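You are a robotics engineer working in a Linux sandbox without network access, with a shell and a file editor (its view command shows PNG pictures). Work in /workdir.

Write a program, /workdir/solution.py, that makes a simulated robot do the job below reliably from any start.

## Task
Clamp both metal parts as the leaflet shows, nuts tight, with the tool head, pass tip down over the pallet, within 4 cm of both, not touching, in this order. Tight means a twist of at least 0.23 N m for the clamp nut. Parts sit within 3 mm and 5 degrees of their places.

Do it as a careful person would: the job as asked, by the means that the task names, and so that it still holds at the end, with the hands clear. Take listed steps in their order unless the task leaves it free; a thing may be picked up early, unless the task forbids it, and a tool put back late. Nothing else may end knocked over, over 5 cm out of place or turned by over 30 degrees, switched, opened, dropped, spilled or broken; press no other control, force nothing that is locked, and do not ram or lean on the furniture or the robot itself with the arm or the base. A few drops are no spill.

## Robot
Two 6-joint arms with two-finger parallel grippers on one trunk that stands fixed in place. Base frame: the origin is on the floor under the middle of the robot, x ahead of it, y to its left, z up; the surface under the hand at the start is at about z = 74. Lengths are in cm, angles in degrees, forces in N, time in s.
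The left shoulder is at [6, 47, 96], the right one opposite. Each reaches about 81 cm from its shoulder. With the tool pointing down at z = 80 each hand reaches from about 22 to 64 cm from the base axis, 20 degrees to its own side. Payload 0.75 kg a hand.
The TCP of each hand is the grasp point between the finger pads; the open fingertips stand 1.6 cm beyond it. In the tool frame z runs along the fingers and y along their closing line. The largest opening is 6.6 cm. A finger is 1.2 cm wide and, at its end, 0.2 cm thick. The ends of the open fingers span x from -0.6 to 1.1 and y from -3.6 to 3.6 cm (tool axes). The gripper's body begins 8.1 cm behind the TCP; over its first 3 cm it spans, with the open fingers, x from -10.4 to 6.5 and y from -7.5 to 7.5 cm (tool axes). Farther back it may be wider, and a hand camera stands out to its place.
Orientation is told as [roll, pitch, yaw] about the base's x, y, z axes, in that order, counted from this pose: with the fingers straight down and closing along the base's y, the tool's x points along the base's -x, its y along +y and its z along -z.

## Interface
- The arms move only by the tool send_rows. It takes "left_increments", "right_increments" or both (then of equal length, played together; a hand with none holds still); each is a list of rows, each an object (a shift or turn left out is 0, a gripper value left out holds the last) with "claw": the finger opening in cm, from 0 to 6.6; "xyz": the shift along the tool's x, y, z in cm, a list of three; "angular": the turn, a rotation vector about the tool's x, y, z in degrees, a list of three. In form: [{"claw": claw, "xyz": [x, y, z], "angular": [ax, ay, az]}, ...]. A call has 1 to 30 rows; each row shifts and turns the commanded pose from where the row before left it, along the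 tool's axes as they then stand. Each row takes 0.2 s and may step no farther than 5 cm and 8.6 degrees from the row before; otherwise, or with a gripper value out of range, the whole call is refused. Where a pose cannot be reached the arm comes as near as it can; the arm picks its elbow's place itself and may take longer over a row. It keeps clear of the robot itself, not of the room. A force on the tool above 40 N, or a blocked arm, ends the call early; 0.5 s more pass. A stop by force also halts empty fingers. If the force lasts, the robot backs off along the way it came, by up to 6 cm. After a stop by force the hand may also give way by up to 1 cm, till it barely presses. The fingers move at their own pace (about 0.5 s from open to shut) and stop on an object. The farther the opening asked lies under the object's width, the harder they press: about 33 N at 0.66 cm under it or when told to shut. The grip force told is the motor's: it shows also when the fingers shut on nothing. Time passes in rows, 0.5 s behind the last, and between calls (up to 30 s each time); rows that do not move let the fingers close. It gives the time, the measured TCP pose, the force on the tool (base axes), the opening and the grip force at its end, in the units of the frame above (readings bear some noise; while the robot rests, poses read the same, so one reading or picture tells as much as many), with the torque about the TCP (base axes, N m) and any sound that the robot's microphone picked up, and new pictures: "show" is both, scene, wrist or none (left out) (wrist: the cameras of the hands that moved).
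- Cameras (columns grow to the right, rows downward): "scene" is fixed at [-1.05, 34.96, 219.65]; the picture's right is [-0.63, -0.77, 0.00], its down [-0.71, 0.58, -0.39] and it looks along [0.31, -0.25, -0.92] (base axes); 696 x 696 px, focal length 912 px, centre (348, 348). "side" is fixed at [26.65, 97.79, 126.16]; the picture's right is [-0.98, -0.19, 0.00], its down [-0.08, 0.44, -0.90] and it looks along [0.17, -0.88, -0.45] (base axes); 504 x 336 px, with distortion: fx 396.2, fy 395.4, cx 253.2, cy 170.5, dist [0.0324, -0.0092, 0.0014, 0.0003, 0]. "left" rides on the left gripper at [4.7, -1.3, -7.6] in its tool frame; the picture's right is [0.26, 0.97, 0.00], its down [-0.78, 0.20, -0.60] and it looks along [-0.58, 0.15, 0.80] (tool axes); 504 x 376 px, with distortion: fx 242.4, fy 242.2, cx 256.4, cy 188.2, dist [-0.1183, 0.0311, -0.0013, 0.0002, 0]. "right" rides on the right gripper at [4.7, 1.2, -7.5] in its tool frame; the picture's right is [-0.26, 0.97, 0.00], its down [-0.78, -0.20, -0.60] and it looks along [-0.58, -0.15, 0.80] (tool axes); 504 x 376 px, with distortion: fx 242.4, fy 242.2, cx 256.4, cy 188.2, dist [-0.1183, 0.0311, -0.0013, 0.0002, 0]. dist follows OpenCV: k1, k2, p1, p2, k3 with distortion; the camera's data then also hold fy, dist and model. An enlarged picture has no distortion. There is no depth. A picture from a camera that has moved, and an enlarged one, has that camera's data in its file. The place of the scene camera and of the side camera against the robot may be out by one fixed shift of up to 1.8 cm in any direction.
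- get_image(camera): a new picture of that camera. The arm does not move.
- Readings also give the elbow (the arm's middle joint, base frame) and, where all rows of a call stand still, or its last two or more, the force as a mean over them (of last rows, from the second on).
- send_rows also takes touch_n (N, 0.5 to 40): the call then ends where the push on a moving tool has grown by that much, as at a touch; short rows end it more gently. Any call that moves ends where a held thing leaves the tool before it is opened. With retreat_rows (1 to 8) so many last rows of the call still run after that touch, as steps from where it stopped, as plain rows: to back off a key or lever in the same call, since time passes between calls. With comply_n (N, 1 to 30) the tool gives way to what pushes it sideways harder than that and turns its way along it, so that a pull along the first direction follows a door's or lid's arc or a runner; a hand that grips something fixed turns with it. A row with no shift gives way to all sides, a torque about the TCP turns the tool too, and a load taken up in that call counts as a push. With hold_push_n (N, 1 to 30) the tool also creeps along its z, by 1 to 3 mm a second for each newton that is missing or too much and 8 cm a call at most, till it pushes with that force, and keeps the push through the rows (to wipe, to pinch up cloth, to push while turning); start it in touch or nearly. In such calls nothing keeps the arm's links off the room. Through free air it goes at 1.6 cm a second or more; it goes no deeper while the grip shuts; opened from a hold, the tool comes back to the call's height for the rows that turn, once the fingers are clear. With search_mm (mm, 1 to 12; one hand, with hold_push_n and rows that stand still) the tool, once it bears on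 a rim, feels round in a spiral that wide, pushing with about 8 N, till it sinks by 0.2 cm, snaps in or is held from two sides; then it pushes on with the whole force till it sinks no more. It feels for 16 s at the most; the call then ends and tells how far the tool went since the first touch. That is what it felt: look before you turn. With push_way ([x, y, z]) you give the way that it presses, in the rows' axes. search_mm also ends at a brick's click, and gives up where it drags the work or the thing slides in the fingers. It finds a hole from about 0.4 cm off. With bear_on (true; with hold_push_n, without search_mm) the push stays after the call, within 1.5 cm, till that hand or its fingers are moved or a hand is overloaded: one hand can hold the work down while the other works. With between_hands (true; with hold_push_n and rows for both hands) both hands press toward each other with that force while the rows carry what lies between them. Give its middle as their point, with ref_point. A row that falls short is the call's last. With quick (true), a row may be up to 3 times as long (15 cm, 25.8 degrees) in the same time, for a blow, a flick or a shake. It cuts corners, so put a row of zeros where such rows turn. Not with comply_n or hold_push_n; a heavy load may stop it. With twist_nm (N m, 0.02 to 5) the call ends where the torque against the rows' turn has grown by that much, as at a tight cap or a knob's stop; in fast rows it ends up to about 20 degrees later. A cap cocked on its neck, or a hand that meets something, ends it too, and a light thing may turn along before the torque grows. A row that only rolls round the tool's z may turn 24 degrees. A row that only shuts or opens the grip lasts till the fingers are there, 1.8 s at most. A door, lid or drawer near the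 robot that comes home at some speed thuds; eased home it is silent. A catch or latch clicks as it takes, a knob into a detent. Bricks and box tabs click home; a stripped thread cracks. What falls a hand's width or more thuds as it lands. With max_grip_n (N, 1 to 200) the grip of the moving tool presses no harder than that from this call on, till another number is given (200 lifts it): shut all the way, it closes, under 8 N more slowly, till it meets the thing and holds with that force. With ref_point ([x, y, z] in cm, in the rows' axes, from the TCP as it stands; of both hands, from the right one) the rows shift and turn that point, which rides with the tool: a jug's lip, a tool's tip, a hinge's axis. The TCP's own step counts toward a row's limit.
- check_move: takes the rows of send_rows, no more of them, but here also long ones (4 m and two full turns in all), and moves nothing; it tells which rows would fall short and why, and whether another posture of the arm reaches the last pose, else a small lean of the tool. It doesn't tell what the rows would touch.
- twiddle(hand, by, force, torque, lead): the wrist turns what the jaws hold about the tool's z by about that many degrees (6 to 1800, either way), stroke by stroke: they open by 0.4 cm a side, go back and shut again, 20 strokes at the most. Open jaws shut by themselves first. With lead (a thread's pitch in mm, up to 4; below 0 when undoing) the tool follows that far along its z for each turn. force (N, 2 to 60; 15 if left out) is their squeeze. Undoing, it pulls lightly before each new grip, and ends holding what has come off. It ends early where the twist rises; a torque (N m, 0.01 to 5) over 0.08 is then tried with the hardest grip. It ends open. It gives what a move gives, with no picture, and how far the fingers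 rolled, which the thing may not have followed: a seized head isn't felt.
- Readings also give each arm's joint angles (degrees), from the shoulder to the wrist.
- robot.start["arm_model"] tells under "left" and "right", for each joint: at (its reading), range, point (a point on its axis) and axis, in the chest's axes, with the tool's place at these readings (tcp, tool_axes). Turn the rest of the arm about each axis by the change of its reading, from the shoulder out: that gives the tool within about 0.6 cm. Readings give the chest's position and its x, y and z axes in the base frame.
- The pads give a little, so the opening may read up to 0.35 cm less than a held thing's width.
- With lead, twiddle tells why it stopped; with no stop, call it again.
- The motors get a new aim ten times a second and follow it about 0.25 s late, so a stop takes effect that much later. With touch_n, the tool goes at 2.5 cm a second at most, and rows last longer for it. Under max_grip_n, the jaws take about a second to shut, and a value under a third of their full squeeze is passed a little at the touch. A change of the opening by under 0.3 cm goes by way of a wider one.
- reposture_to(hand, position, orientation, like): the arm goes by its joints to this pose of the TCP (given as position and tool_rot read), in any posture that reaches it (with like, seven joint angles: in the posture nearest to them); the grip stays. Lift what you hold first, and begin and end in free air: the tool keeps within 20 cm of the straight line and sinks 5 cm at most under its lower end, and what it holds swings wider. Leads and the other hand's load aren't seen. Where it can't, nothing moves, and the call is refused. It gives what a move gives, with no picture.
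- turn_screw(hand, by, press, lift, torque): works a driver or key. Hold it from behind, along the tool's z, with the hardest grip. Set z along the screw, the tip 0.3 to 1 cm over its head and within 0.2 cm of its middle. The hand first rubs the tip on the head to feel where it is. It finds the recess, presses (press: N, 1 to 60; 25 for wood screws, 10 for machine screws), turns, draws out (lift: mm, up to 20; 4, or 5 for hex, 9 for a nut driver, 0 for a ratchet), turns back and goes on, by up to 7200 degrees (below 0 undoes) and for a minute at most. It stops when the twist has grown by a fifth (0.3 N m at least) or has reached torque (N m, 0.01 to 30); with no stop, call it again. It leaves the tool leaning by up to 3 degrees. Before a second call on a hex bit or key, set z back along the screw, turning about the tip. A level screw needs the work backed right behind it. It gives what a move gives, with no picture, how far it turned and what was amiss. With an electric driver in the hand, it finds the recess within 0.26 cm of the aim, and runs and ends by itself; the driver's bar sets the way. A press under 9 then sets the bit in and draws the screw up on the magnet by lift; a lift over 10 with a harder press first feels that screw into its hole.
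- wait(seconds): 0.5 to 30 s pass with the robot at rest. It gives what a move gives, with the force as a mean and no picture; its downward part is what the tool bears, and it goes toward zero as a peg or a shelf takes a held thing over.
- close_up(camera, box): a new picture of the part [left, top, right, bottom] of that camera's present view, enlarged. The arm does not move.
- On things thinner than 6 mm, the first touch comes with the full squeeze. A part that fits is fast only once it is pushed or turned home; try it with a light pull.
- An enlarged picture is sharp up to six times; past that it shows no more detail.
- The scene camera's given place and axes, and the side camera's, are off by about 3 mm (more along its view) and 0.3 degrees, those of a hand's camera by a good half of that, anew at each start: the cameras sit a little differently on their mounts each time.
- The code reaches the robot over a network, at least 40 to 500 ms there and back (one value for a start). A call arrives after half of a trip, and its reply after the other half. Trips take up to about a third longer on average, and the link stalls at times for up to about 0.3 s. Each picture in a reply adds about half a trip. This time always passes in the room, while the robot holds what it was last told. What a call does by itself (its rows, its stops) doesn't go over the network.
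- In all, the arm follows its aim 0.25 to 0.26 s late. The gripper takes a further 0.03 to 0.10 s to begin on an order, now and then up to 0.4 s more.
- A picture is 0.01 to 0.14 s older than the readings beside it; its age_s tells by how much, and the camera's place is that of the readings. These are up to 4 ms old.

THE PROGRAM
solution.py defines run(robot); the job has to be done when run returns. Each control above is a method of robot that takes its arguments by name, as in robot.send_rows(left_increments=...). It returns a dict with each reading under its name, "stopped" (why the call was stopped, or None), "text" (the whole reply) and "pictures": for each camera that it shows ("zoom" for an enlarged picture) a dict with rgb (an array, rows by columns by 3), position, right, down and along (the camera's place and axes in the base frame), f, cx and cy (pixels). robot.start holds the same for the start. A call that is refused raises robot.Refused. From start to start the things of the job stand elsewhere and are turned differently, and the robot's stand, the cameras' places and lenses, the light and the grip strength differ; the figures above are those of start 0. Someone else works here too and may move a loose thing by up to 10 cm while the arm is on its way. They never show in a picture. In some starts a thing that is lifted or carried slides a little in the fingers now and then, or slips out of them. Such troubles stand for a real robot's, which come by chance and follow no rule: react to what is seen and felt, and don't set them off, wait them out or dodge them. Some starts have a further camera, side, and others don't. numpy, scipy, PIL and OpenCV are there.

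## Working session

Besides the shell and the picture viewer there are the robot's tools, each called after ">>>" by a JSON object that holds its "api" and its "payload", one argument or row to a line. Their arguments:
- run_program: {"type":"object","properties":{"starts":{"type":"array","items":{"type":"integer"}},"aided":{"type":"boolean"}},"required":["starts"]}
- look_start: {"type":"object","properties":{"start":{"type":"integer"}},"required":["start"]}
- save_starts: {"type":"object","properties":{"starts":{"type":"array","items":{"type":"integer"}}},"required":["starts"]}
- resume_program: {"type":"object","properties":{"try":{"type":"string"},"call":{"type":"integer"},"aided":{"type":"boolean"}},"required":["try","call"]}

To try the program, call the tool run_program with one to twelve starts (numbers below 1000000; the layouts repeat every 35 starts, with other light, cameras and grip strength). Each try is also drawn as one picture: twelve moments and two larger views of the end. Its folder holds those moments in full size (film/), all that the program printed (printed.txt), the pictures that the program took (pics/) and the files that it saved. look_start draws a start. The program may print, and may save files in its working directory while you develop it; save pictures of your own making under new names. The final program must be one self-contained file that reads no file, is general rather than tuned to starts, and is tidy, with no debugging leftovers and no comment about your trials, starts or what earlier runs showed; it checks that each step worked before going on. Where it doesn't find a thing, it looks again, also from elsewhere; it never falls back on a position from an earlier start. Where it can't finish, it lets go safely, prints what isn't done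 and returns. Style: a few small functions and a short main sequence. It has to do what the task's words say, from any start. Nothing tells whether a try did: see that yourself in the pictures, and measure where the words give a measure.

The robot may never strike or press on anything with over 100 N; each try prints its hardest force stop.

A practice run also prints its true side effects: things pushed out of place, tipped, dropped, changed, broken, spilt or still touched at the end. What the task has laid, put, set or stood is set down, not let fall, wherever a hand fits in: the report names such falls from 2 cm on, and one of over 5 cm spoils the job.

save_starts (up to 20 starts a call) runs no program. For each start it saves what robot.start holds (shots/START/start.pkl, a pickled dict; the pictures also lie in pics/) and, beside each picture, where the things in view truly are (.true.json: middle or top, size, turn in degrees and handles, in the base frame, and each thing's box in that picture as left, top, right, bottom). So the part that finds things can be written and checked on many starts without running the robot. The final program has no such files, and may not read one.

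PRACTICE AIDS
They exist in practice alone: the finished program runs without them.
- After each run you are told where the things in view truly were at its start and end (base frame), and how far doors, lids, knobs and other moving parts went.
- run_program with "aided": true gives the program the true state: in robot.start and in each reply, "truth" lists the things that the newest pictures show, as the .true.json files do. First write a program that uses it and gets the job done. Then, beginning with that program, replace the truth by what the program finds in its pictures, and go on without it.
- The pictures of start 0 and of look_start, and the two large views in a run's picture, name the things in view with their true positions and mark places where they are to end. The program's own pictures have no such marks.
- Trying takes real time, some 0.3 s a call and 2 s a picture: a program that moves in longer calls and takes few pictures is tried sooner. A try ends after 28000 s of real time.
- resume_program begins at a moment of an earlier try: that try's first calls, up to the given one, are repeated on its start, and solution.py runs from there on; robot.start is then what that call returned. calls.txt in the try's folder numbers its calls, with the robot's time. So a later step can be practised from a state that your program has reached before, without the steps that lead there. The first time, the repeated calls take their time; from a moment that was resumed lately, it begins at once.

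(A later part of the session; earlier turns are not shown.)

```bash
cd /workdir; cat mock.py; cat exp/main.py
```

```text
"""Offline stand-in for the robot: python3 mock.py START  (runs solution.py in /tmp/mockSTART)"""
import sys,os,runpy,pickle,cv2,numpy as np
sys.path.insert(0,'/workdir')
from dev import truth_of
G=runpy.run_path('/workdir/solution.py');G=G['pose'].__globals__
globals().update({k:v for k,v in G.items() if not k.startswith('__')})
SH={'pallet':(pallet_shape(),(225,215,220),3.8),'dowel pin':(pin_shape(),(200,195,190),1.3),'heel post':(post_shape(),(120,110,105),1.3),'clamp nut':(nut_shape(),(30,28,28),1.3),'hub blank':(hub_shape(),(140,140,150),1.9),'tread insert':(insert_shape(),(150,140,145),1.9),'long strap':(strap_shape(4.1),(75,68,92),.6),'short strap':(strap_shape(2.9),(80,60,55),.6),'tool head':(tool_shape(),(130,125,125),7.25)}
def faces(sh):
    if not hasattr(sh,'faces'):
        sh.faces=[]
        for c,pl in zip(sh.corners,sh.solids):
            sh.faces.append([(p,c[abs(c@p[:3]+p[3])<3e-3]) for p in pl])
    return sh.faces
class Robot:
    class Refused(Exception): pass
    def __init__(s,n):
        rng=np.random.default_rng(n);s.rng=rng
        st=pickle.load(open(f'/workdir/shots/{n%35}/start.pkl','rb'));s.t=0;s.things=[];s.truth=truth_of(n)
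        for o in s.truth:
            if o['name'] in SH:
                sh,col,h=SH[o['name']];tilt=o['tilt'] if o['tilt']>45 else 0
                P=pose(o['centre'])@turn(z=o['yaw']+90*(45<tilt<135))@turn(y=tilt)@shift(x=.6*(o['name']=='long strap'),z=-h)
                s.things.append([o['name'],sh,P,col])
            elif 'board' in o['name']:
                sh=board_shape(o['name'][0]=='c').box((-10,10),(-15,15),(0,.8))
                s.things.append([o['name'],sh,pose((*o['centre'][:2],74))@turn(z=o['yaw']),(80,100,128)])
        y=s.things[0][2][1,3]
        s.things.append(['leaflet',Shape().solid([(a,b,c) for a,c in((0,0),(14.8,26.5),(19.3,0)) for b in(-21,21)]),pose((max(64,s.things[0][2][0,3]+20),y,74)),(235,230,215)])
        s.h={}
        for side,sg in(('left',1),('right',-1)):
            m=Misreading(np.array([6,47*sg,96.]));m.state[:12]=rng.normal(size=12)*m.SPREAD[:12]*.8
            s.h[side]=dict(read=read_pose(st,side),aim=read_pose(st,side),w=6.6,m=m,mount=pose(rng.normal(size=3)*.1)@MOUNTS[side],held=None,S=m.shoulder)
        s.start=s.reply();s.start['pictures']={k:dict(st['pictures'][k],**s.cam(k)) for k in s.h}
        if os.environ.get('AIDED'): s.start['truth']=s.truth
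    def cam(s,k):
        c=s.h[k]['read']@MOUNTS[k];return dict(position=spot(c),right=c[:3,0],down=c[:3,1],along=c[:3,2])
    def tool(s,k): return s.h[k]['m'].true(s.h[k]['read'])
    def reply(s,stopped=None):
        o=dict(stopped=stopped,text='',time_s=s.t,pictures={})
        for k,h in s.h.items():
            o[k+'_position']=spot(h['read']).round(2);o[k+'_tool_rot']=Rotation.from_matrix(h['read'][:3,:3]@np.diag([-1.,1,-1])).as_euler('xyz',degrees=True).round(1)
            o[k+'_grip_width']=h['w'];o[k+'_finger_force']=33.*(h['held'] is not None);o[k+'_wrist_force']=np.zeros(3);o[k+'_wrist_torque']=np.array([0,0,h.get('tq',0)])
        return o
    def wait(s,seconds): s.t+=seconds;return s.reply()
    def grip(s,k,w):
        h=s.h[k];T=s.tool(k)
        if h['held'] is not None:
            if w>h['w']+.2: h['held']=None;h['w']=w
            return
        if w<h['w']:
            ys=np.arange(-h['w']/2,h['w']/2,.02)
            for t in s.things[1:]:
                ins=np.any([t[1].gap(apply(inverse(t[2])@T,stack(.3,ys,z)))<0 for z in(1.5,1.2,.9)],0)
                if ins.any() and np.ptp(ys[ins])>w:
                    t[2]=T@shift(y=-ys[ins].mean())@inverse(T)@t[2];h['held']=(t,inverse(T)@t[2]);h['w']=np.ptp(ys[ins])-.2;return
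        h['w']=w
    def send_rows(s,left_increments=None,right_increments=None,**kw):
        for k,rows in(('left',left_increments),('right',right_increments)):
            if not rows: continue
            h=s.h[k]
            if len(rows)>30: raise s.Refused('rows')
            for r in rows:
                d=pose(r.get('xyz',(0,0,0)))@turn(*r.get('angular',(0,0,0)))
                if length(spot(d))>5 or length(turn_of(d))>(24 if abs(np.array(r.get('angular',(0,0,0)))[:2]).max()<1e-9 else 8.6): raise s.Refused('step')
                h['aim']=h['aim']@d
                qa,q=posture(h['S'],h['aim'])[0],posture(h['S'],h['read'])[0]
                a=Arm.lag(type('A',(),dict(shoulder=h['S'],weight=3.5*(h['held'] is not None and h['w']>4))),qa,np.array([[1],[-1]]))
                wt={'tool head':3.5,'tread insert':2.9,'hub blank':1.4}.get(h['held'][0][0],0) if h['held'] else 0;qn=np.clip(q,qa-a[0],qa-a[1])
                if qn[1]<q[1] and effort(q,wt)>1.035:
                    if q[1]-qn[1]>2: print('SATURATED',round(s.t,1),q.round(),qa.round());h['aim']=h['read'];return s.reply('stopped: the force passed')
                    qn[1]=q[1]
                h['read']=tool_at(h['S'],qn)
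                h['tq']=0
                if h['held'] is not None:
                    t=h['held'][0];L=apply(inverse(s.things[0][2]),spot(t[2]))
                    if t[0]=='clamp nut' and 'xyz' not in r and 'angular' in r:
                        t[2]=shift(z=max(5.6-L[2],-r['angular'][2]/360*.125))@t[2];h['held']=(t,inverse(s.tool(k))@t[2])
                    else:
                        N=s.tool(k)@h['held'][1];M=apply(inverse(s.things[0][2]),spot(N))
                        if abs(M[1])<.5 and abs(M[0])<18 and t[0]!='tool head': low={'dowel pin':1.6+2.6*(N[2,2]<0),'heel post':1.8,'clamp nut':min(6.35,L[2]),'long strap':4.4,'short strap':4.4}.get(t[0],3);up=74+low-N[2,3]
                        else: up=74+.8*any('board' in b[0] and (abs(apply(inverse(b[2]),spot(N))[:2])<(10,15)).all() for b in s.things)-apply(N,t[1].extent())[:,2].min()
                        if up>0: h['read']=shift(z=up)@h['read']
                        t[2]=s.tool(k)@h['held'][1]
                    h['tq']=.4*(t[0]=='clamp nut' and L[2]<5.63)
                if 'claw' in r: s.grip(k,r['claw'])
                if h['tq']>kw.get('twist_nm',9): h['aim']=h['read'];return s.reply('the torque has grown')
                s.t+=.2
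                pts=apply(s.tool(k),np.vstack([finger_points(h['w']),body_points(h['w'])]))
                for t in s.things:
                    if (h['held'] is None or t is not h['held'][0]) and length(pts-spot(t[2])).min()<32 and t[1].gap(apply(inverse(t[2]),pts)).min()<-.25: print('HIT',t[0],round(s.t,1))
                if pts[:,2].min()<73.9: print('HIT table',round(s.t,1))
        s.t+=.6;return s.reply()
    def close_up(s,camera,box):
        h=s.h[camera];lens=s.start['pictures'][camera];b=np.array(box,float)
        c=(b.reshape(2,2)-(lens['cx'],lens['cy']))/lens['f'];c*=1-lens['dist'][0]*np.minimum(dot(c,c),1)[:,None]
        f=504/(c[1,0]-c[0,0]);cx,cy=-c[0]*f
        pic=dict(rgb=np.zeros((376,504,3),np.uint8),f=f,cx=cx,cy=cy,**s.cam(camera));v=View(pic,s.tool(camera)@h['mount'])
        im=np.empty((376,504,3),np.uint8);im[:]=(160,125,88)
        def poly(p,col):
            if ((p-v.eye)@v.camera[:3,2]).min()>.3: cv2.fillConvexPoly(im,cv2.convexHull(np.clip(v.project(p)*16,-3e5,3e5).round().astype(np.int32)),[int(x) for x in col],cv2.LINE_8,4)
        items=[]
        for n,sh,P,col in s.things+[['hand',hand_shape(h['w']),s.tool(camera),(20,20,20)]]:
            for c,fs in zip(sh.corners,faces(sh)):
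                w=apply(P,c);flat=np.ptp(c,axis=0).max()>12.9
                items.append(((not flat,w[:,2].min().round(1)-.01*length(w.mean(0)-v.eye) if n!='hand' else 999),n,P,fs,col))
        a=np.linspace(0,6.283,20)
        for _,n,P,fs,col in sorted(items,key=lambda i:i[0]):
            e=apply(inverse(P),v.eye)
            for p,c in fs:
                if p[:3]@e+p[3]>0 and len(c)>2: poly(apply(P,c),np.array(col)*(.45+.55*max(0,(P[:3,:3]@p[:3])[2])))
            if n=='pallet':
                for x in PIN_HOLES+POST_HOLES: r=.65 if x in PIN_HOLES else .55;poly(apply(P,stack(x+r*np.cos(a),r*np.sin(a),3)),(70,65,65))
        pic['rgb']=np.clip(cv2.GaussianBlur(im,(0,0),.7)+s.rng.normal(size=im.shape)*2,0,255).astype(np.uint8);s.t+=.3
        return dict(pictures=dict(zoom=pic),stopped=None,text='')
    def tell(s,bench):
        K={k.name:k for k in STOCK};D=bench.pallet@inverse(s.things[0][2])
        for n,sh,P,col in s.things[1:]:
            if n in K: bench.things.append(Thing(K[n],D@P))
            elif n=='leaflet': bench.fixtures.append((LEAFLET,D@P))
            else: bench.fixtures+=[(PLATE,D@P),(BOARDS[n[0]=='c'],D@P)]
        bench.table[:]=(GRID[...,0]>24.5)&(abs(GRID[...,1])<66);bench.bare=bench.table>0;bench.floor=Relief(bench.fixtures)
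if __name__=='__main__':
    n=int(sys.argv[1]);os.makedirs(f'/tmp/mock{n}',exist_ok=True);os.chdir(f'/tmp/mock{n}');os.system('rm -rf dbg')
    r=Robot(n);G['run'](r);P=r.things[0][2]
    print('time',round(r.t),[(t[0][:7],*spot(inverse(P)@t[2]).round(1).tolist()) for t in r.things[1:] if 'board' not in t[0] and t[0]!='leaflet'])
def save(bench):
    robot=bench.arms[0].robot
    for a in bench.arms: a.robot=None
    kinds={k:i for i,k in enumerate(STOCK)};shapes=[PALLET,LEAFLET,PLATE,*BOARDS]
    b=copy.copy(bench);b.floor=None;b.fixtures=[(shapes.index(s),p) for s,p in bench.fixtures];b.things=[dict(t.__dict__,kind=kinds[t.kind]) for t in bench.things]
    b.arms=[copy.copy(a) for a in bench.arms]
    for a in b.arms: a.lens=dict(a.lens,rgb=np.zeros((376,504,0)));a.reply={k:v for k,v in a.reply.items() if k!='pictures'}
    os.makedirs('state',exist_ok=True);pickle.dump(b,open(f'state/{NOTES["calls"]:04d}.pkl','wb'))
    for a in bench.arms: a.robot=robot
    note('SAVED')
def restore(path,robot):
    b=pickle.load(open(path,'rb'));shapes=[PALLET,LEAFLET,PLATE,*BOARDS]
    b.fixtures=[(shapes[i],p) for i,p in b.fixtures];b.floor=Relief(b.fixtures);b.things=[Thing(**dict(t,kind=list(STOCK)[t['kind']])) for t in b.things]
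    for a in b.arms: a.robot=robot
    return b
@guarded
def run(robot):
    NOTES['keep']=True
    if os.environ.get('RESUME') or RESUME: bench=restore(os.environ.get('RESUME') or RESUME,robot)
    else:
        bench=Bench([Arm(robot,'left'),Arm(robot,'right')])
        if os.environ.get('QUICK'):
            first=locate_pallet(bench);learn_hand(bench,first);bench.move_pallet(first.misreading.drop_base_offset()@bench.pallet)
            learn_hand(bench,[a for a in bench.arms if a is not first][0]);robot.robot.tell(bench)
        else: take_stock(bench)
    try:
        for seat in seats()[sum(t.fitted for t in bench.things):]:
            save(bench);fill(bench,seat)
        save(bench);pass_tool(bench)
    except Failed as e: note('FAILED',e);print('FAILED',e)
    withdraw(bench)
RESUME=None
```

```bash
cd /workdir; cat src/k_handle.py
```

```text
# ---------------------------------------------------------------- taking and leaving things

def look_at(bench, arm, thing, margin):
    """A picture of a thing, which knows what else stands in it."""
    return arm.look(frame(thing.middle, max(thing.kind.radius, 2.5) + margin), bench.blockers(-0.2, thing))


def fit_thing(thing, view, off, tilt):
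    """Fit a thing that may be this far from its pose, and tilted by so much."""
    found = fit_roughly_known(thing.kind.shape, thing.place, view, [off, off, 0.3, tilt, tilt, 8],
                              off * view.f / length(thing.middle - view.eye), WIDE_REACHES)
    note('thing', thing.kind.name, found.support, found.count, spot(found.place) - spot(thing.place), turn_of(found.place @ inverse(thing.place)), view=view, items=[(thing.kind.shape, found.place)])
    return found


def recognise(bench, arm, thing):
    """Make sure from close by that the thing is there and rests as it was taken to, and correct its pose."""
    view = look_at(bench, arm, thing, 1.6)
    found = fit_thing(thing, view, 1.6, 4)
    if found.support < 0.62 and thing.kind is not TOOL:
        rival = identify(bench, view, np.array([*thing.middle[:2], bench.floor.level(thing.middle)]))
        mine = likeness(view, unexplained(bench, view), thing.kind, found)
        note('rival', mine, *((rival.kind.name, rival.likeness, rival.middle - thing.middle, rival.place[2, 2]) if rival else ()))
        if rival and rival.likeness > mine + 0.12 and overlap(rival, thing):
            bench.things[bench.things.index(thing)] = rival
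            return False
    if found.support < 0.33:
        raise Failed(f'the {thing.kind.name} is not where it was')
    before, thing.place = thing.place, found.place
    return length(thing.middle - apply(before, thing.kind.middle)) < 1.2 and turn_between(before, thing.place) < 12


def holds(arm, thing):
    return thing.grip is not None and abs(arm.width - thing.width) < 0.45


def sight_held(bench, arm, thing):
    """Look at the thing in the hand, and correct its pose there if it has clearly slid or swung."""
    if not holds(arm, thing):
        raise Failed(f'the {thing.kind.name} slipped out')
    shape, grip = thing.kind.shape, thing.grip
    middle = apply(arm.tool @ grip, thing.kind.middle)
    view = arm.look(frame(middle, max(thing.kind.radius, 2.5) + 0.5), [(PALLET, bench.pallet, -0.1)]).within(arm.tool)
    stayed = fit(shape, grip, [view], [0.1, 0.04, 0.1, 0.3, 0.5, 0.3], PINCH)
    slides = shift(*np.mgrid[-0.9:1:0.15, :1, -0.9:1:0.15].reshape(3, -1))
    starts = [best_move(shape, about(PINCH, stack(0, 0, 0, 0, tilt, 0)) @ grip, view, slides) for tilt in range(-36, 37, 6)]
    starts = [grip] + [place for _, place in sorted(starts, key=lambda start: -start[0])[:4]]

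    def merit(found):
        change = 0.003 * turn_between(found.place, grip) + 0.08 * length(apply(found.place @ inverse(grip), PINCH) - PINCH)
        return found.support * min(1, found.count / max(stayed.count, 1)) ** 0.5 - change - 0.04 * (found is not stayed)

    found = max([stayed] + [fit(shape, start, [view], [0.3, 0.08, 0.25, 1, 6, 1], PINCH, WIDE_REACHES) for start in starts],
                key=merit)
    note('held', thing.kind.name, found.support, stayed.support, found.count, apply(found.place @ inverse(grip), PINCH) - PINCH, turn_of(found.place @ inverse(grip)), '' if found is stayed else 'LOOSE', view=view, items=[(shape, found.place)])
    if found.support > 0.35:
        thing.grip = found.place


def squared(kind, grip):
    """The pose in the hand after the closing fingers have turned the thing square and centred it."""
    if kind.round:
        now = axis(grip, 2)
        wanted = unit(now * (1, 0, 1))
    else:
        now = axis(grip, 1)
        wanted = np.array([0, np.sign(now[1]), 0])
    grip = about(PINCH, np.r_[0, 0, 0, np.degrees(np.cross(now, wanted))]) @ grip
    return shift(y=-grip[1, 3]) @ grip


def opening_for(relief, tool, width):
    """The opening with the most room round a thing that keeps the fingers off its neighbours."""
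    openings = np.minimum(width + np.array([1.8, 1.4, 1.0, 0.6]), OPEN)
    room = np.array([relief.clearance(tool, opening) for opening in openings])
    return openings[np.argmax(room >= min(0, room.max() - 0.1))]


def moved_along(tool, motion):
    """The tool's pose with its pinch moved along with a thing, and turned with it about the upright only."""
    pinch = apply(tool, PINCH)
    return about(pinch, np.r_[apply(motion, pinch) - pinch, 0, 0, turn_of(motion)[2]]) @ tool


def pick(bench, thing, move):
    """Take the thing up and learn how it lies in the hand. False if it turns out to need another plan."""
    arm, planned = move.arm, inverse(thing.place)
    opening = opening_for(bench.relief(thing), move.tool, move.width)
    take_turn(bench, arm)
    travel(arm, backed_off(move.tool, 5.5), bench.relief(), claw=OPEN)
    if not recognise(bench, arm, thing):
        return False
    glide(arm, backed_off(moved_along(move.tool, thing.place @ planned), 2.5), claw=opening)
    found = fit_thing(thing, look_at(bench, arm, thing, 0.5), 0.5, 2)
    if found.support < 0.3:
        raise Failed(f'the {thing.kind.name} is not where it was')
    thing.place = found.place
    if settle(arm, moved_along(move.tool, thing.place @ planned), PINCH) > 0.45:
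        raise Failed(f'the hand does not get at the {thing.kind.name}')
    grip = squared(thing.kind, inverse(arm.tool) @ thing.place)
    arm.grip(0)
    note('gripped', arm.width, move.width, arm.reply[arm.side + '_finger_force'])
    if not move.width - 0.55 < arm.width < move.width + 0.35:
        arm.grip(opening)
        raise Failed(f'the fingers missed the {thing.kind.name}')
    thing.source, thing.place, thing.grip, thing.width = thing.place, None, grip, arm.width
    arm.weight = thing.kind.weight
    glide(arm, shift(z=3.6) @ arm.tool)
    sight_held(bench, arm, thing)
    return True


def holding_costs(bench, arm, thing, goal, relief):
    """The cost of holding the thing at the goal as it lies in the hand, for each of its symmetries."""
    tools = np.array(goal.places)[:, None] @ thing.kind.symmetries @ inverse(thing.grip)
    return np.max([tool_costs(arm, thing.kind, shift(z=0.2) @ row, np.full(len(row), thing.width), relief, goal.headroom,
                              goal.most_lean + 12, goal.most_slope + 12) for row in tools], 0)


def carry_over(bench, arm, thing, goal, height):
    """Carry the held thing to this height over the goal, turned in the way that suits the arm best."""
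    for _ in range(3):
        costs = holding_costs(bench, arm, thing, goal, bench.relief())
        if not np.isfinite(costs.min()):
            raise Failed(f'the {thing.kind.name} lies badly in the hand')
        grip = thing.grip = thing.grip @ inverse(thing.kind.symmetries[costs.argmin()])
        travel(arm, shift(z=height) @ goal.places[0] @ inverse(grip), bench.relief(), apply(grip, thing.kind.points))
        sight_held(bench, arm, thing)
        if turn_between(grip, thing.grip) < 5:
            return


def hover(bench, arm, thing, place, gap):
    """Bring the held thing to this height over a pose close by, and see how it lies in the hand."""
    tool = shift(z=0.2) @ place @ inverse(thing.grip)
    if not np.isfinite(tool_costs(arm, thing.kind, tool[None], np.array([thing.width]), bench.relief(), gap, 90)[0]):
        raise Failed(f'the {thing.kind.name} has slid too far in the hand')
    glide(arm, shift(z=gap) @ place @ inverse(thing.grip))
    sight_held(bench, arm, thing)


def lower(arm, thing, place, entry, floor, offsets=()):
    """Ease the held thing down to a pose, kept over its middle, till it bears lightly on something.

    entry is the height at which it meets its hole or pin, and floor the one that it goes no lower than. Where it
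    is held up, it feels for the way on at the offsets.
    """
    offset, offsets, waits = np.zeros(2), list(offsets), 0
    for _ in range(60):
        point = spot(arm.tool @ thing.grip)
        *miss, height = point - spot(place)
        note('  low', point - spot(place), arm.push())
        if arm.push() > 0.8:
            if height < 0.35 or not offsets:
                return
            offset, step = offsets.pop(0), 0
        elif (0.05 < height - entry < 0.45 or height < floor + 0.25) and length(miss - offset) > 0.06 and waits < 3:
            step, waits = 0, waits + 1
        elif height < floor:
            return
        else:
            step, waits = np.clip(min(abs(height - entry), height - floor) - 0.2, 0.2, 0.45), max(waits - 2, 0)
        if arm.nudge(shift(*offset, height - step) @ place @ inverse(thing.grip), point):
            return


def let_go(bench, arm, thing, place):
    """Ease the pressure, open the fingers and draw them off."""
    thing.place, thing.grip = place, None
    if arm.push() > 0.4:
        arm.relax()
    arm.grip(opening_for(bench.relief(thing), arm.tool, arm.width + 0.2))
    rise(arm, 4)


def put_down(bench, arm, thing, place):
    carry_over(bench, arm, thing, Goal([place]), 3)
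    hover(bench, arm, thing, place, 1)
    lower(arm, thing, place, -2, -0.7)
    reached = arm.tool @ thing.grip
    note('down', spot(reached) - spot(place), turn_of(reached @ inverse(place)))
    let_go(bench, arm, thing, shift(z=place[2, 3] - reached[2, 3]) @ reached)
    recognise(bench, arm, thing)
    return True


def set_aside(bench, arm, thing, *liked):
    """Put the held thing down: in one of the liked poses if the arm can do that, or else on a free spot."""
    relief, liked = bench.relief(), [*liked, thing.source]
    places = liked + [place for middle in (spot(arm.tool)[:2], (36, 22 * arm.sign))
                      for place in stopovers(bench, thing.kind, relief, True, middle, 5)]
    costs = np.array([holding_costs(bench, arm, thing, Goal([place]), relief).min() + 4 * (abs(place[2, 2]) < 0.8)
                      for place in places])
    costs[:len(liked)] -= 3 * np.arange(len(liked), 0, -1)
    for k in np.argsort(costs)[:3]:
        try:
            return put_down(bench, arm, thing, places[k])
        except Failed as trouble:
            note('TROUBLE aside', trouble)
            if not holds(arm, thing):
                raise
    unload(bench, arm, thing)
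    raise Failed(f'the {thing.kind.name} could not be set down as it should rest')


def unload(bench, arm, thing):
    """Feel down to a free spot with the held thing as it hangs, and let go of it there."""
    points = apply(thing.grip, thing.kind.points)
    point = free_spots(bench, bench.relief(), 2, (36, 22 * arm.sign), 1)[0]
    travel(arm, stance(arm, point + (points[:, 2].max() + 3) * UP), bench.relief(), points)
    place = shift(z=-3) @ arm.tool @ thing.grip
    lower(arm, thing, place, -4, -3)
    let_go(bench, arm, thing, place)


# ---------------------------------------------------------------- fitting things to the pallet

FEELING = 0.22 * np.array([(-1, 0), (-0.5, 0.87), (0.5, 0.87), (1, 0), (0.5, -0.87), (-0.5, -0.87), (-1, 0), (0, 0)])


def line_up(bench, arm, thing, place, gap):
    """Bring the held thing to this height over a pose in the pallet's frame, and see where both truly are."""
    hover(bench, arm, thing, bench.pallet @ place, gap)
    near = frame(spot(bench.pallet @ place), 5.5 + thing.kind.radius)
    if not (sight_pallet(bench, arm, thing, near) or sight_pallet(bench, arm, thing)):
        note('UNSEEN')
    note('lined', spot(arm.tool @ thing.grip) - spot(bench.pallet @ place), turn_of(arm.tool @ thing.grip @ inverse(bench.pallet @ place)))


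def sight_seated(bench, arm, thing, seat):
    """Fit the thing in or just over its seat."""
    sight_pallet(bench, arm, points=frame(thing.middle, 9)) or sight_pallet(bench, arm)
    thing.place = bench.pallet @ seat.place
    view = look_at(bench, arm, thing, 1.0)
    return max((fit_thing(Thing(thing.kind, shift(z=z) @ thing.place), view, 0.4, 2) for z in (0, seat.entry / 2, seat.entry)),
               key=lambda found: found.support - 0.05 * distance(found.place, thing.place))


def is_seated(bench, arm, thing, seat):
    """Whether the thing shows in its seat, from here or else from two other sides."""
    for twist in (60, -60, None):
        found = sight_seated(bench, arm, thing, seat)
        off = inverse(thing.place) @ found.place
        turned = length(turn_of(off)[:2] if thing.kind.round else turn_of(off))
        note('SEATED', thing.kind.name, found.support, apply(off, thing.kind.middle) - thing.kind.middle, turn_of(off))
        if found.support > 0.33 and length(apply(off, thing.kind.middle) - thing.kind.middle) < 0.5 and turned < 6:
            return True
        if twist is not None:
            go_and_view(bench, arm, thing.middle, 18, twist)
    if found.support < 0.45:
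        raise Failed(f'the {thing.kind.name} is not in its place')
    thing.place = found.place
    return False


def fit_in(bench, arm, thing, seat):
    """Set the held thing into its seat. A strap is not pressed down, as it would slide along its slot."""
    slotted = thing.kind in (LONG, SHORT)
    for _ in range(4):
        carry_over(bench, arm, thing, seat_goal(bench, seat), seat.entry + 3)
        sight_pallet(bench, arm, thing)
        for gap in (1.6, 0.8):
            line_up(bench, arm, thing, seat.place, seat.entry + gap)
        place, outward = bench.pallet @ seat.place, turn(z=heading(spot(arm.tool) - arm.shoulder))[:2, :2]
        lower(arm, thing, place, seat.entry, 0.25 if slotted else -0.9, FEELING @ outward.T)
        sight_held(bench, arm, thing)
        tool, height = arm.tool, (arm.tool @ thing.grip)[2, 3] - place[2, 3]
        note('LOWERED', thing.kind.name, spot(arm.tool @ thing.grip) - spot(place), turn_of(arm.tool @ thing.grip @ inverse(place)), arm.reply[arm.side + '_wrist_force'])
        if height < 0.55:
            let_go(bench, arm, thing, place)
            thing.fitted = is_seated(bench, arm, thing, seat)
            if thing.fitted and slotted:
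                centre_strap(bench, arm, thing, seat, shift(z=-height) @ tool)
            return thing.fitted
        note('MISSED')
        glide(arm, shift(z=seat.entry + 2 - height) @ tool)
    raise Failed(f'the {thing.kind.name} does not go in')


def centre_strap(bench, arm, strap, seat, tool):
    """Take a strap anew with the tool in this pose, and shift it till the stud is in the middle of its slot."""
    for _ in range(4):
        found = sight_seated(bench, arm, strap, seat)
        off = spot(inverse(strap.place) @ found.place)[0]
        note('CENTRE', off)
        if abs(off) < 0.18:
            return
        travel(arm, backed_off(tool, 3), bench.relief(), claw=opening_for(bench.relief(strap), tool, strap.width))
        if settle(arm, tool, PINCH) < 0.45:
            arm.grip(0)
            goal = pose(-off * axis(strap.place, 0)) @ arm.tool
            for _ in range(4):
                arm.nudge(goal, apply(arm.tool, PINCH))
                if length((apply(arm.tool, PINCH) - apply(goal, PINCH))[:2]) < 0.06:
                    break
        let_go(bench, arm, strap, strap.place)
    print(f'A {strap.kind.name} may lie off the middle of its slot.')


# ---------------------------------------------------------------- tightening and the tool's pass

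NUT_OPENING, STROKE = 4.2, 120
SNUG, TIGHT = 0.15, 0.27
PADS = np.array([0.25, 0.0, 1.6])


def turning_pose(bench, nut):
    """The arm, and its tool's pose, that holds a nut most nearly upright, with the fingertips past its head."""
    leans = np.arange(0, 45, 1.5)
    tips = stack(*spot(nut.place)[:2], TABLE + THREAD_END + 1.15 + 0.02 * leans)
    choices = []
    for arm in bench.arms:
        tools = stance(arm, tips, leans) @ pose(-PADS)
        costs = np.maximum(strain(arm, tools), strain(arm, shift(z=3) @ tools)) + leans / 3
        choices.append((costs.min(), arm, tools[costs.argmin()]))
    return min(choices, key=lambda choice: choice[0])[1:]


def take_nut(arm, tool, twist):
    """Take hold of a nut with the last joint at this angle. A hand that has crept off is first set over it anew."""
    if length(apply(arm.tool, (0, 0, 1.6)) - apply(tool, (0, 0, 1.6))) > 0.5:
        arm.roll(0, claw=NUT_OPENING)
        glide(arm, backed_off(tool, 2))
        if settle(arm, tool, PADS) > 0.55:
            raise Failed('the hand does not get at a clamp nut')
        arm.relax()
    arm.roll(twist, claw=NUT_OPENING)
    arm.grip(0)
    if not 2.2 < arm.width < 3.3:
        raise Failed('the fingers missed a clamp nut')


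def turn_nut(arm, twist, step, **options):
    """Turn the held nut till the last joint is at this angle. True if the call's own limit of torque ended that."""
    before = arm.joints(arm.read)[5]
    stopped = arm.roll(twist, step, **options)
    note('stroke', arm.joints(arm.read)[5] - before, arm.twisting(), arm.width, spot(arm.tool), arm.squeeze, arm.reply[arm.side + '_wrist_force'], stopped and stopped[30:70])
    if stopped and 'torque' not in stopped:
        raise Failed('the hand is stopped at a clamp nut')
    return bool(stopped)


def run_down(arm, tool):
    """Turn a nut stroke by stroke till it is snug, and then bit by bit as hard as the grip allows, or amply hard.

    Tells the twist that it has held against, as a mean over three steps.
    """
    best, tries = 0, 0
    for _ in range(28):
        take_nut(arm, tool, -STROKE / 2)
        if turn_nut(arm, STROKE / 2, 11, twist_nm=SNUG) or arm.twisting() > SNUG + 0.1:
            take_nut(arm, tool, -30)
            torques = [0, 0]
            for twist in range(-25, 21, 5):
                turn_nut(arm, twist, 2)
                torques.append(arm.twisting())
                best = max(best, np.mean(torques[-3:]))
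                if best > np.clip(0.0135 * arm.squeeze, TIGHT + 0.02, 0.36):
                    return best
            tries += best > TIGHT
            if tries == 2:
                break
    return best


def sight_nut(bench, arm, nut):
    """See how far down its stud a nut is."""
    sight_pallet(bench, arm, points=frame(nut.middle, 9)) or sight_pallet(bench, arm)
    down = shift(z=TABLE + THREAD_END - nut.place[2, 3]) @ nut.place
    view = look_at(bench, arm, nut, 0.8)
    found = max((fit(NUT.shape, shift(z=z) @ down, [view], [0.07, 0.07, 0.3, 0.3, 0.3, 1]) for z in (0, 0.25, 0.5, 0.75)),
                key=lambda found: found.support)
    note('NUT', found.support, spot(found.place) - spot(down), view=view, items=[(NUT.shape, found.place)])
    if found.support > 0.3:
        nut.place = shift(z=np.clip(found.place[2, 3] - down[2, 3], 0, THREAD_START - THREAD_END)) @ down


def tighten(bench, nut):
    """Turn a nut down till it both feels tight and shows at the end of its way."""
    for _ in range(4):
        arm, tool = turning_pose(bench, nut)
        note('turning', arm.side, angle(axis(tool, 2), -UP), arm.joints(arm.misreading.reading(tool)), spot(tool))
        grasp, twist = inverse(bench.pallet) @ tool, 0
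        take_turn(bench, arm)
        try:
            travel(arm, backed_off(tool, 4), bench.relief(), claw=NUT_OPENING)
            sight_pallet(bench, arm)
            glide(arm, backed_off(bench.pallet @ grasp, 2.5))
            sight_pallet(bench, arm, points=frame(nut.middle, 8))
            twist = run_down(arm, bench.pallet @ grasp)
            note('TWIST', twist)
        except Failed as trouble:
            note('TROUBLE', trouble)
        arm.roll(0, claw=NUT_OPENING)
        rise(arm, 2.5)
        rise(arm, 2, OPEN)
        sight_nut(bench, arm, nut)
        if twist > TIGHT and nut.place[2, 3] < TABLE + THREAD_END + 0.3:
            return
    raise Failed('a clamp nut does not come tight')


def pass_over(bench, arm, tool):
    """Pass the held tool head, tip down, just over both metal parts, a little higher over the nut between them."""
    places = sorted(PASS, key=lambda place: length(spot(bench.pallet @ place) - arm.shoulder))
    carry_over(bench, arm, tool, pass_goal(bench, places), 4)
    sight_pallet(bench, arm, tool)
    for place in places:
        for gap in (2.5, 1.0):
            line_up(bench, arm, tool, place, gap)
        lower(arm, tool, bench.pallet @ place, -2, 0.2)
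        sight_held(bench, arm, tool)
        tip = inverse(bench.pallet) @ arm.tool @ tool.grip
        note('TIP', spot(tip) - spot(place), angle(axis(tip, 2), UP))
        if distance(tip, place) > 0.8 or angle(axis(tip, 2), UP) > 10:
            raise Failed('the tool head did not get over a part')
        hover(bench, arm, tool, bench.pallet @ place, 2.5)
    return True
```

```bash
cd /workdir; cat src/m_job.py src/g_pallet.py src/h_kinds.py
```

```text
# ---------------------------------------------------------------- the job

def lacking(bench, kind):
    return sum(thing.kind is kind for thing in bench.things) < STOCK[kind]


def search_near(bench, kind, point):
    """Look round a point for a thing that has gone from there."""
    for x, y, twist in ((0, 0, None), (0, 11, None), (0, -11, None), (10, 0, 60), (-10, 0, -60)):
        if lacking(bench, kind):
            scan_about(bench, point + (x, y, 0), twist)
    for x in sorted((-14, -5, 5, 14), key=lambda x: length(apply(bench.pallet, (x, 0, 0)) - point)):
        if lacking(bench, kind) and length((apply(bench.pallet, (x, 0, 0)) - point)[:2]) < 25:
            scan_deck(bench, kind, x)


def choose(bench, kind, goal):
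    """The thing of this kind that is easiest to bring to the goal, with its first move."""
    for offset, twist in ((0, None), (7, -50), (-5, 70)):
        if not bench.loose(kind):
            survey(bench, offset, twist)
    wanted = STOCK[kind] - sum(thing.kind is kind and thing.fitted for thing in bench.things)
    things = sorted(bench.loose(kind), key=lambda thing: -thing.likeness)[:wanted]
    if not things:
        raise Failed(f'no {kind.name} is to be found')
    return min(((thing, plan_move(bench, thing, goal)) for thing in things), key=lambda choice: choice[1].cost)


def recover(bench, arm, thing, *liked):
    """Put the thing down if it is still held, or else find it anew."""
    if holds(arm, thing):
        try:
            return set_aside(bench, arm, thing, *liked)
        except Failed:
            if holds(arm, thing):
                raise
    last = spot(arm.tool) if thing.place is None else thing.middle
    bench.things = [other for other in bench.things if other is not thing]
    search_near(bench, thing.kind, last)


def deliver(bench, kind, goal, finish):
    """Bring a thing of this kind to the goal, by stopovers where one grasp won't do, and finish with it there."""
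    for _ in range(14):
        thing, move = choose(bench, kind, goal)
        note('PLAN', thing.kind.name, thing.middle, thing.likeness, move.cost, move.arm.side, angle(axis(move.tool, 2), -UP), None if move.stopover is None else spot(move.stopover))
        try:
            if not np.isfinite(move.cost):
                raise Failed(f'no hand gets at the {kind.name}')
            if pick(bench, thing, move):
                if move.stopover is not None:
                    put_down(bench, move.arm, thing, move.stopover)
                elif finish(bench, move.arm, thing):
                    return move.arm, thing
        except Failed as trouble:
            note('TROUBLE', trouble)
            if thing.fitted:
                return move.arm, thing
            bench.misses.append(move.tool)
            recover(bench, move.arm, thing)
    raise Failed(f'the {kind.name} could not be brought to its place')


def fill(bench, seat):
    _, thing = deliver(bench, seat.kind, seat_goal(bench, seat), functools.partial(fit_in, seat=seat))
    if seat.kind is NUT:
        tighten(bench, thing)


def pass_tool(bench):
    home = choose(bench, TOOL, pass_goal(bench))[0].place
    recover(bench, *deliver(bench, TOOL, pass_goal(bench), pass_over), home)
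    lies = choose(bench, TOOL, Goal([home]))[0].place
    note('HOME', spot(lies) - spot(home), angle(axis(lies, 2), axis(home, 2)))
    if distance(lies, home) > 3 or angle(axis(lies, 2), axis(home, 2)) > 18:
        deliver(bench, TOOL, Goal([home]), functools.partial(put_down, place=home))


def take_stock(bench):
    learn_bench(bench)
    survey(bench)
    if any(lacking(bench, kind) for kind in STOCK):
        survey(bench, 7, -50)
    note('STOCK', *(f'{t.kind.name}{t.middle.round(1)}/{angle(axis(t.place, 2), UP):.0f}/{t.likeness:.2f}' for t in bench.things))


def withdraw(bench):
    for arm in sorted(bench.arms, key=lambda arm: arm.tool[1, 3] * arm.sign):
        park(bench, arm)


# ---------------------------------------------------------------- finding the pallet and learning the hands

def fit_hand(arm):
    """Learn from a picture of the open fingers how the camera sits on the gripper."""
    shape = hand_shape(arm.width)
    view = arm.look(apply(arm.tool, [(0, -4.6, 1.6), (0, 4.6, 1.6), (2, 0, -1)]))
    view.camera, view.blockers = arm.mount, []
    best = max((fit(shape, moved_in_view(view, np.eye(4), pixels, False), [view], [0.3] * 3 + [0.05] * 3, view.eye,
                    (8, 8, 6, 6, 4, 3, 2, 2, 1.5)) for _, pixels in best_shifts(shape, np.eye(4), view, 24, 3)),
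               key=lambda found: found.support)
    if best.support > 0.6:
        arm.mount = inverse(best.place) @ arm.mount
    return best.support > 0.6


def fit_roughly_known(shape, place, view, spread, reach, reaches=REACHES):
    """Fit a shape that may show up to reach pixels from where it is expected."""
    seen = view.edges(shape, place)[0]
    if len(seen) < 12:
        return Fit(place, 0.0, 0)
    starts = [pixels for _, pixels in best_shifts(shape, place, view, reach, 2)] if reach else [np.zeros(2)]
    middle = pose(apply(place, seen.mean(0)))
    fits = [fit(shape, moved_in_view(view, middle, pixels) @ inverse(middle) @ place, [view], spread, spot(middle), reaches)
            for pixels in starts]
    best = max(fits, key=lambda found: found.support)
    best.pivot = spot(middle)
    return best


def find_pallet(view):
    """The pallet's pose as this view tells it, from its pale deck; None unless its edges agree."""
    grid = stack(np.arange(20, 60, 0.5)[:, None], np.arange(-45, 45, 0.5)[None], TABLE + DECK)
    pale, seen = view.chart(np.log(view.rgb[..., ::2].min(-1).astype(np.float32) + 10), grid)
    if seen.sum() < 2000:
        return None
    signs = seen * np.tanh((pale - np.percentile(pale[seen], 40) - 0.4) / 0.15)
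    place = find_slabs(signs, grid, (38.4, 13), range(0, 180, 3))[0][1] @ shift(z=-DECK)
    worse, better = sorted((fit_roughly_known(PALLET, place @ turn(z=yaw), view, [1.5] * 3 + [3] * 3, 14)
                            for yaw in (0, 180)), key=lambda found: found.support)
    clear = better.support > max(0.6, worse.support + 0.05) and better.count > 250
    return better.place if clear else None


def seek_pallet(view, place):
    """Fit the pallet where it may have been pushed or turned from a pose."""
    shifts = shift(*np.mgrid[-9:9.1:0.3, -9:9.1:0.3, :1].reshape(3, -1))
    starts = sorted((best_move(PALLET, place @ turn(z=yaw), view, shifts) for yaw in range(-14, 15, 2)),
                    key=lambda start: -start[0])
    return max((fit_roughly_known(PALLET, start, view, [1, 1, 0.5, 1, 1, 3], 8) for _, start in starts[:4]),
               key=lambda found: found.support)


def sight_pallet(bench, arm, held=None, points=None):
    """Look at the pallet, and learn how the hand truly lies or that the pallet has moved. False if it isn't seen."""
    view = arm.look(points, [blocker for blocker in bench.blockers(0.15) if blocker[0] is not PALLET]
                    + ([] if held is None else [(held.kind.shape, arm.tool @ held.grip, 0.25)]))
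    spread, depth = arm.misreading.spread(arm.read), view.eye[2] - TABLE - DECK
    off, turned = spread[:3].max(), spread[3:].max()
    off += depth * np.radians(turned)
    found = fit_roughly_known(PALLET, bench.pallet, view, [2 * off] * 3 + [2 * turned] * 3,
                              min(48, max(8, 2.5 * off * view.f / depth)))
    if found.support < 0.55 and points is None:
        found = max(found, seek_pallet(view, bench.pallet), key=lambda found: found.support)
    note('pallet', arm.side, found.support, found.count, spot(found.place) - spot(bench.pallet), turn_of(found.place @ inverse(bench.pallet)), view=view, items=[(PALLET, found.place)])
    if found.support < 0.55 or found.count < 60 or distance(found.place, bench.pallet) > 14:
        return False
    motion = found.place @ inverse(bench.pallet)
    if length((apply(motion, found.pivot) - found.pivot)[:2]) > 0.4 + 2 * off or abs(turn_of(motion)[2]) > 1 + 2 * turned:
        note('PALLET MOVED', off, turned)
        bench.move_pallet(found.place)
    arm.misreading.learn(arm.read, bench.pallet @ inverse(found.place) @ arm.tool, found.information, found.pivot)
    return True


def locate_pallet(bench):
    for arm, x in itertools.product(bench.arms, (42, 35, 50)):
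        take_turn(bench, arm)
        goal = viewpoint(arm, (x, 0, TABLE + DECK), 38, bench.relief(), twist=-40 * arm.sign)
        if goal is None:
            continue
        travel(arm, goal, bench.relief())
        place = find_pallet(arm.look())
        if place is not None:
            bench.move_pallet(place)
            return arm
    raise Failed('the pallet is not to be seen')


def learn_hand(bench, arm):
    """Show the pallet to the hand's camera from several sides."""
    take_turn(bench, arm)
    middle, along = apply(bench.pallet, (0, 0, DECK)), axis(bench.pallet, 0) * np.sign(axis(bench.pallet, 0)[1])
    hand_known, sightings = False, 0
    for out, reach, twist, lean in ((6, 34, -40, 0), (12, 28, 45, -10), (10, 26, -110, 10), (2, 26, -15, 30),
                                    (12, 22, 0, 0)):
        goal = viewpoint(arm, middle + out * arm.sign * along, reach, bench.relief(), twist * arm.sign, lean)
        if goal is not None:
            travel(arm, goal, bench.relief(), claw=OPEN)
            hand_known = hand_known or fit_hand(arm)
            sightings += hand_known and sight_pallet(bench, arm)
    if sightings < 2:
        raise Failed(f'the {arm.side} camera does not make out the pallet')


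# ---------------------------------------------------------------- the loose things and how to hold them

SPINS = turn(z=np.arange(0, 360, 15))
HALF_TURNS = turn(z=np.array([0, 180]))
PINCH = np.array([0.3, 0.0, 1.2])
SLANTS = np.array([0, -8, 8, -16, 16, -24, 24])
SLANTED = about(PINCH, stack(0, 0, 0, SLANTS, 0, 0))


class Kind:
    """A kind of loose thing: its shape, the turns that leave it the same, how it can rest and be held, its weight.

    A hold is a point between the fingers, the width there, and how far the fingertips reach past the point;
    the best come first. Each gives a grasp for each lean. A grasp may begin aslant, as the fingers square it.
    """

    def __init__(self, name, shape, symmetries, rests, holds, leans, weight=0.0):
        self.name, self.shape, self.symmetries, self.weight = name, shape, symmetries, weight
        self.round = len(symmetries) >= len(SPINS)
        self.points = np.vstack([shape.points, shape.extent()])[::3]
        low, high = shape.extent().min(0), shape.extent().max(0)
        self.middle, self.radius = (low + high) / 2, length(shape.extent() - (low + high) / 2).max()
        self.core = self.middle + 0.6 * (self.points - self.middle)
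        self.rests = [self.resting(turn(y=tilt)) for tilt in rests]
        self.lies = np.array([turn(z=yaw) @ rest for rest in self.rests for yaw in self.yaws(rest)])
        grasps = [(pose(point) @ turn(y=180 + lean) @ turn(z=flip) @ shift(-PINCH[0], 0, bite - 1.6), width, rank ** 0.7)
                  for rank, (point, width, bite) in enumerate(holds) for lean in leans
                  for flip in ((0,) if len(symmetries) > 1 else (0, 180))]
        grasps = [grasp for grasp in grasps if all(self.fits(grasp[0] @ shift(x), grasp[1] + 0.15) for x in (-0.1, 0.1))]
        self.grasps, self.widths, ranks = (np.array(part) for part in zip(*grasps))
        fitting = [[self.fits(grasp @ slanted, width + 1) for slanted in SLANTED] for grasp, width, _ in grasps]
        self.costs = np.where(fitting, ranks[:, None] + (SLANTS / 10) ** 2, np.inf)

    def fits(self, grasp, opening):
        return self.shape.gap(apply(grasp, np.vstack([finger_points(opening), body_points(opening)]))).min() > 0

    def yaws(self, rest):
        """The headings, in steps, that make a difference to it as it rests like that."""
        if self.round and abs(rest[2, 2]) > 0.9:
            return [0]
        return range(0, 180 if len(self.symmetries) in (2, 2 * len(SPINS)) else 360, 15)

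    def spread(self, place, off):
        """How far it may be from a pose at rest. Only long and lying things rest aslant."""
        return [off, off, 0.08, 0.4, 0.4, 8] if self.radius < 2.5 and abs(place[2, 2]) > 0.9 else [off, off, 0.15, 4, 4, 8]

    def resting(self, turned):
        """The pose, turned like that, with its foot on the level of the origin and its middle over that."""
        middle = apply(turned, self.middle)
        return shift(-middle[0], -middle[1], -apply(turned, self.shape.extent())[:, 2].min()) @ turned


def strap_holds(*places):
    return [((x, 0, z), 2.4, bite) for z, bite in ((0.6, 0.25), (0.9, 0.15)) for x in places]


ANY_LEAN, UPRIGHT = np.arange(-180, 180, 7.5), np.arange(-52.5, 53, 7.5)
PIN = Kind('dowel pin', pin_shape(), np.vstack([SPINS, shift(z=2.6) @ turn(y=180) @ SPINS]), (0, 90),
           [((0, 0, 2.0), 1.2, 0.25)], np.arange(-90, 91, 7.5))
POST = Kind('heel post', post_shape(), SPINS, (0, 90, 180), [((0, 0, 1.9), 2.2, 0.3), ((0, 0, 0.25), 1.0, 0.2)], ANY_LEAN)
NUT = Kind('clamp nut', nut_shape(), SPINS, (0, 90, 180), [((0, 0, 2.0), 2.8, 0.5), ((0, 0, 0.3), 1.7, 0.3)], ANY_LEAN)
HUB = Kind('hub blank', hub_shape(), SPINS, (0,), [((0, 0, 2.6), 5.2, 0.5)], UPRIGHT, 1.4)
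INSERT = Kind('tread insert', insert_shape(), HALF_TURNS, (0,), [((x, 0, 1.3), 5.4, 0.5) for x in (0, -1, 1)], UPRIGHT, 2.9)
LONG = Kind('long strap', strap_shape(4.1), np.eye(4)[None], (0,), strap_holds(-0.6, -2.6, 1.1), UPRIGHT)
SHORT = Kind('short strap', strap_shape(2.9), HALF_TURNS, (0,), strap_holds(0, -1.2, 1.2), UPRIGHT)
TOOL = Kind('tool head', tool_shape(), SPINS, (90,), [((0, 0, 8.95), 4.6, 0.8)], ANY_LEAN, 3.5)
PARTS = (PIN, POST, NUT, HUB, INSERT, LONG, SHORT)
STOCK = {PIN: 2, POST: 2, NUT: 3, HUB: 1, INSERT: 1, LONG: 2, SHORT: 1, TOOL: 1}


@dataclass(eq=False)
class Thing:
    """A thing of the job, and how well it was made out.

    While it is held it has no place but a grip, its pose in the hand, with the fingers' width and the pose that it
    was taken from.
    """
    kind: Kind
    place: np.ndarray
    likeness: float = 1.0
    fitted: bool = False
    grip: np.ndarray = None
    width: float = None
    source: np.ndarray = None

    @property
    def middle(self):
        return apply(self.place, self.kind.middle)


@dataclass(eq=False)
class Seat:
    """Where a thing belongs, in the pallet's frame, and how far above that it first meets its hole or pin."""
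    kind: Kind
    place: np.ndarray
    entry: float


PASS = [shift(x, 0, DECK + PART_HEIGHT + 1.4) for x in (INSERT_MIDDLE, HUB_PIN)]


def seats():
    """The places on the pallet, in the leaflet's order."""
    strap = DECK + LEDGE
    return ([Seat(PIN, shift(x, 0, DECK - 1.4), 1.4) for x in PIN_HOLES]
            + [Seat(INSERT, shift(INSERT_MIDDLE, 0, DECK), 1.2), Seat(HUB, shift(HUB_PIN, 0, DECK), 1.2)]
            + [Seat(POST, shift(x, 0, DECK - 1.2), 1.2) for x in POST_HOLES]
            + [Seat(kind, shift(x, 0, strap) @ turn(z=yaw), STUD_TOP - strap)
               for kind, x, yaw in zip((LONG, SHORT, LONG), STUDS, (0, 0, 180))]
            + [Seat(NUT, shift(x, 0, THREAD_START), STUD_TOP - THREAD_START) for x in STUDS])
```

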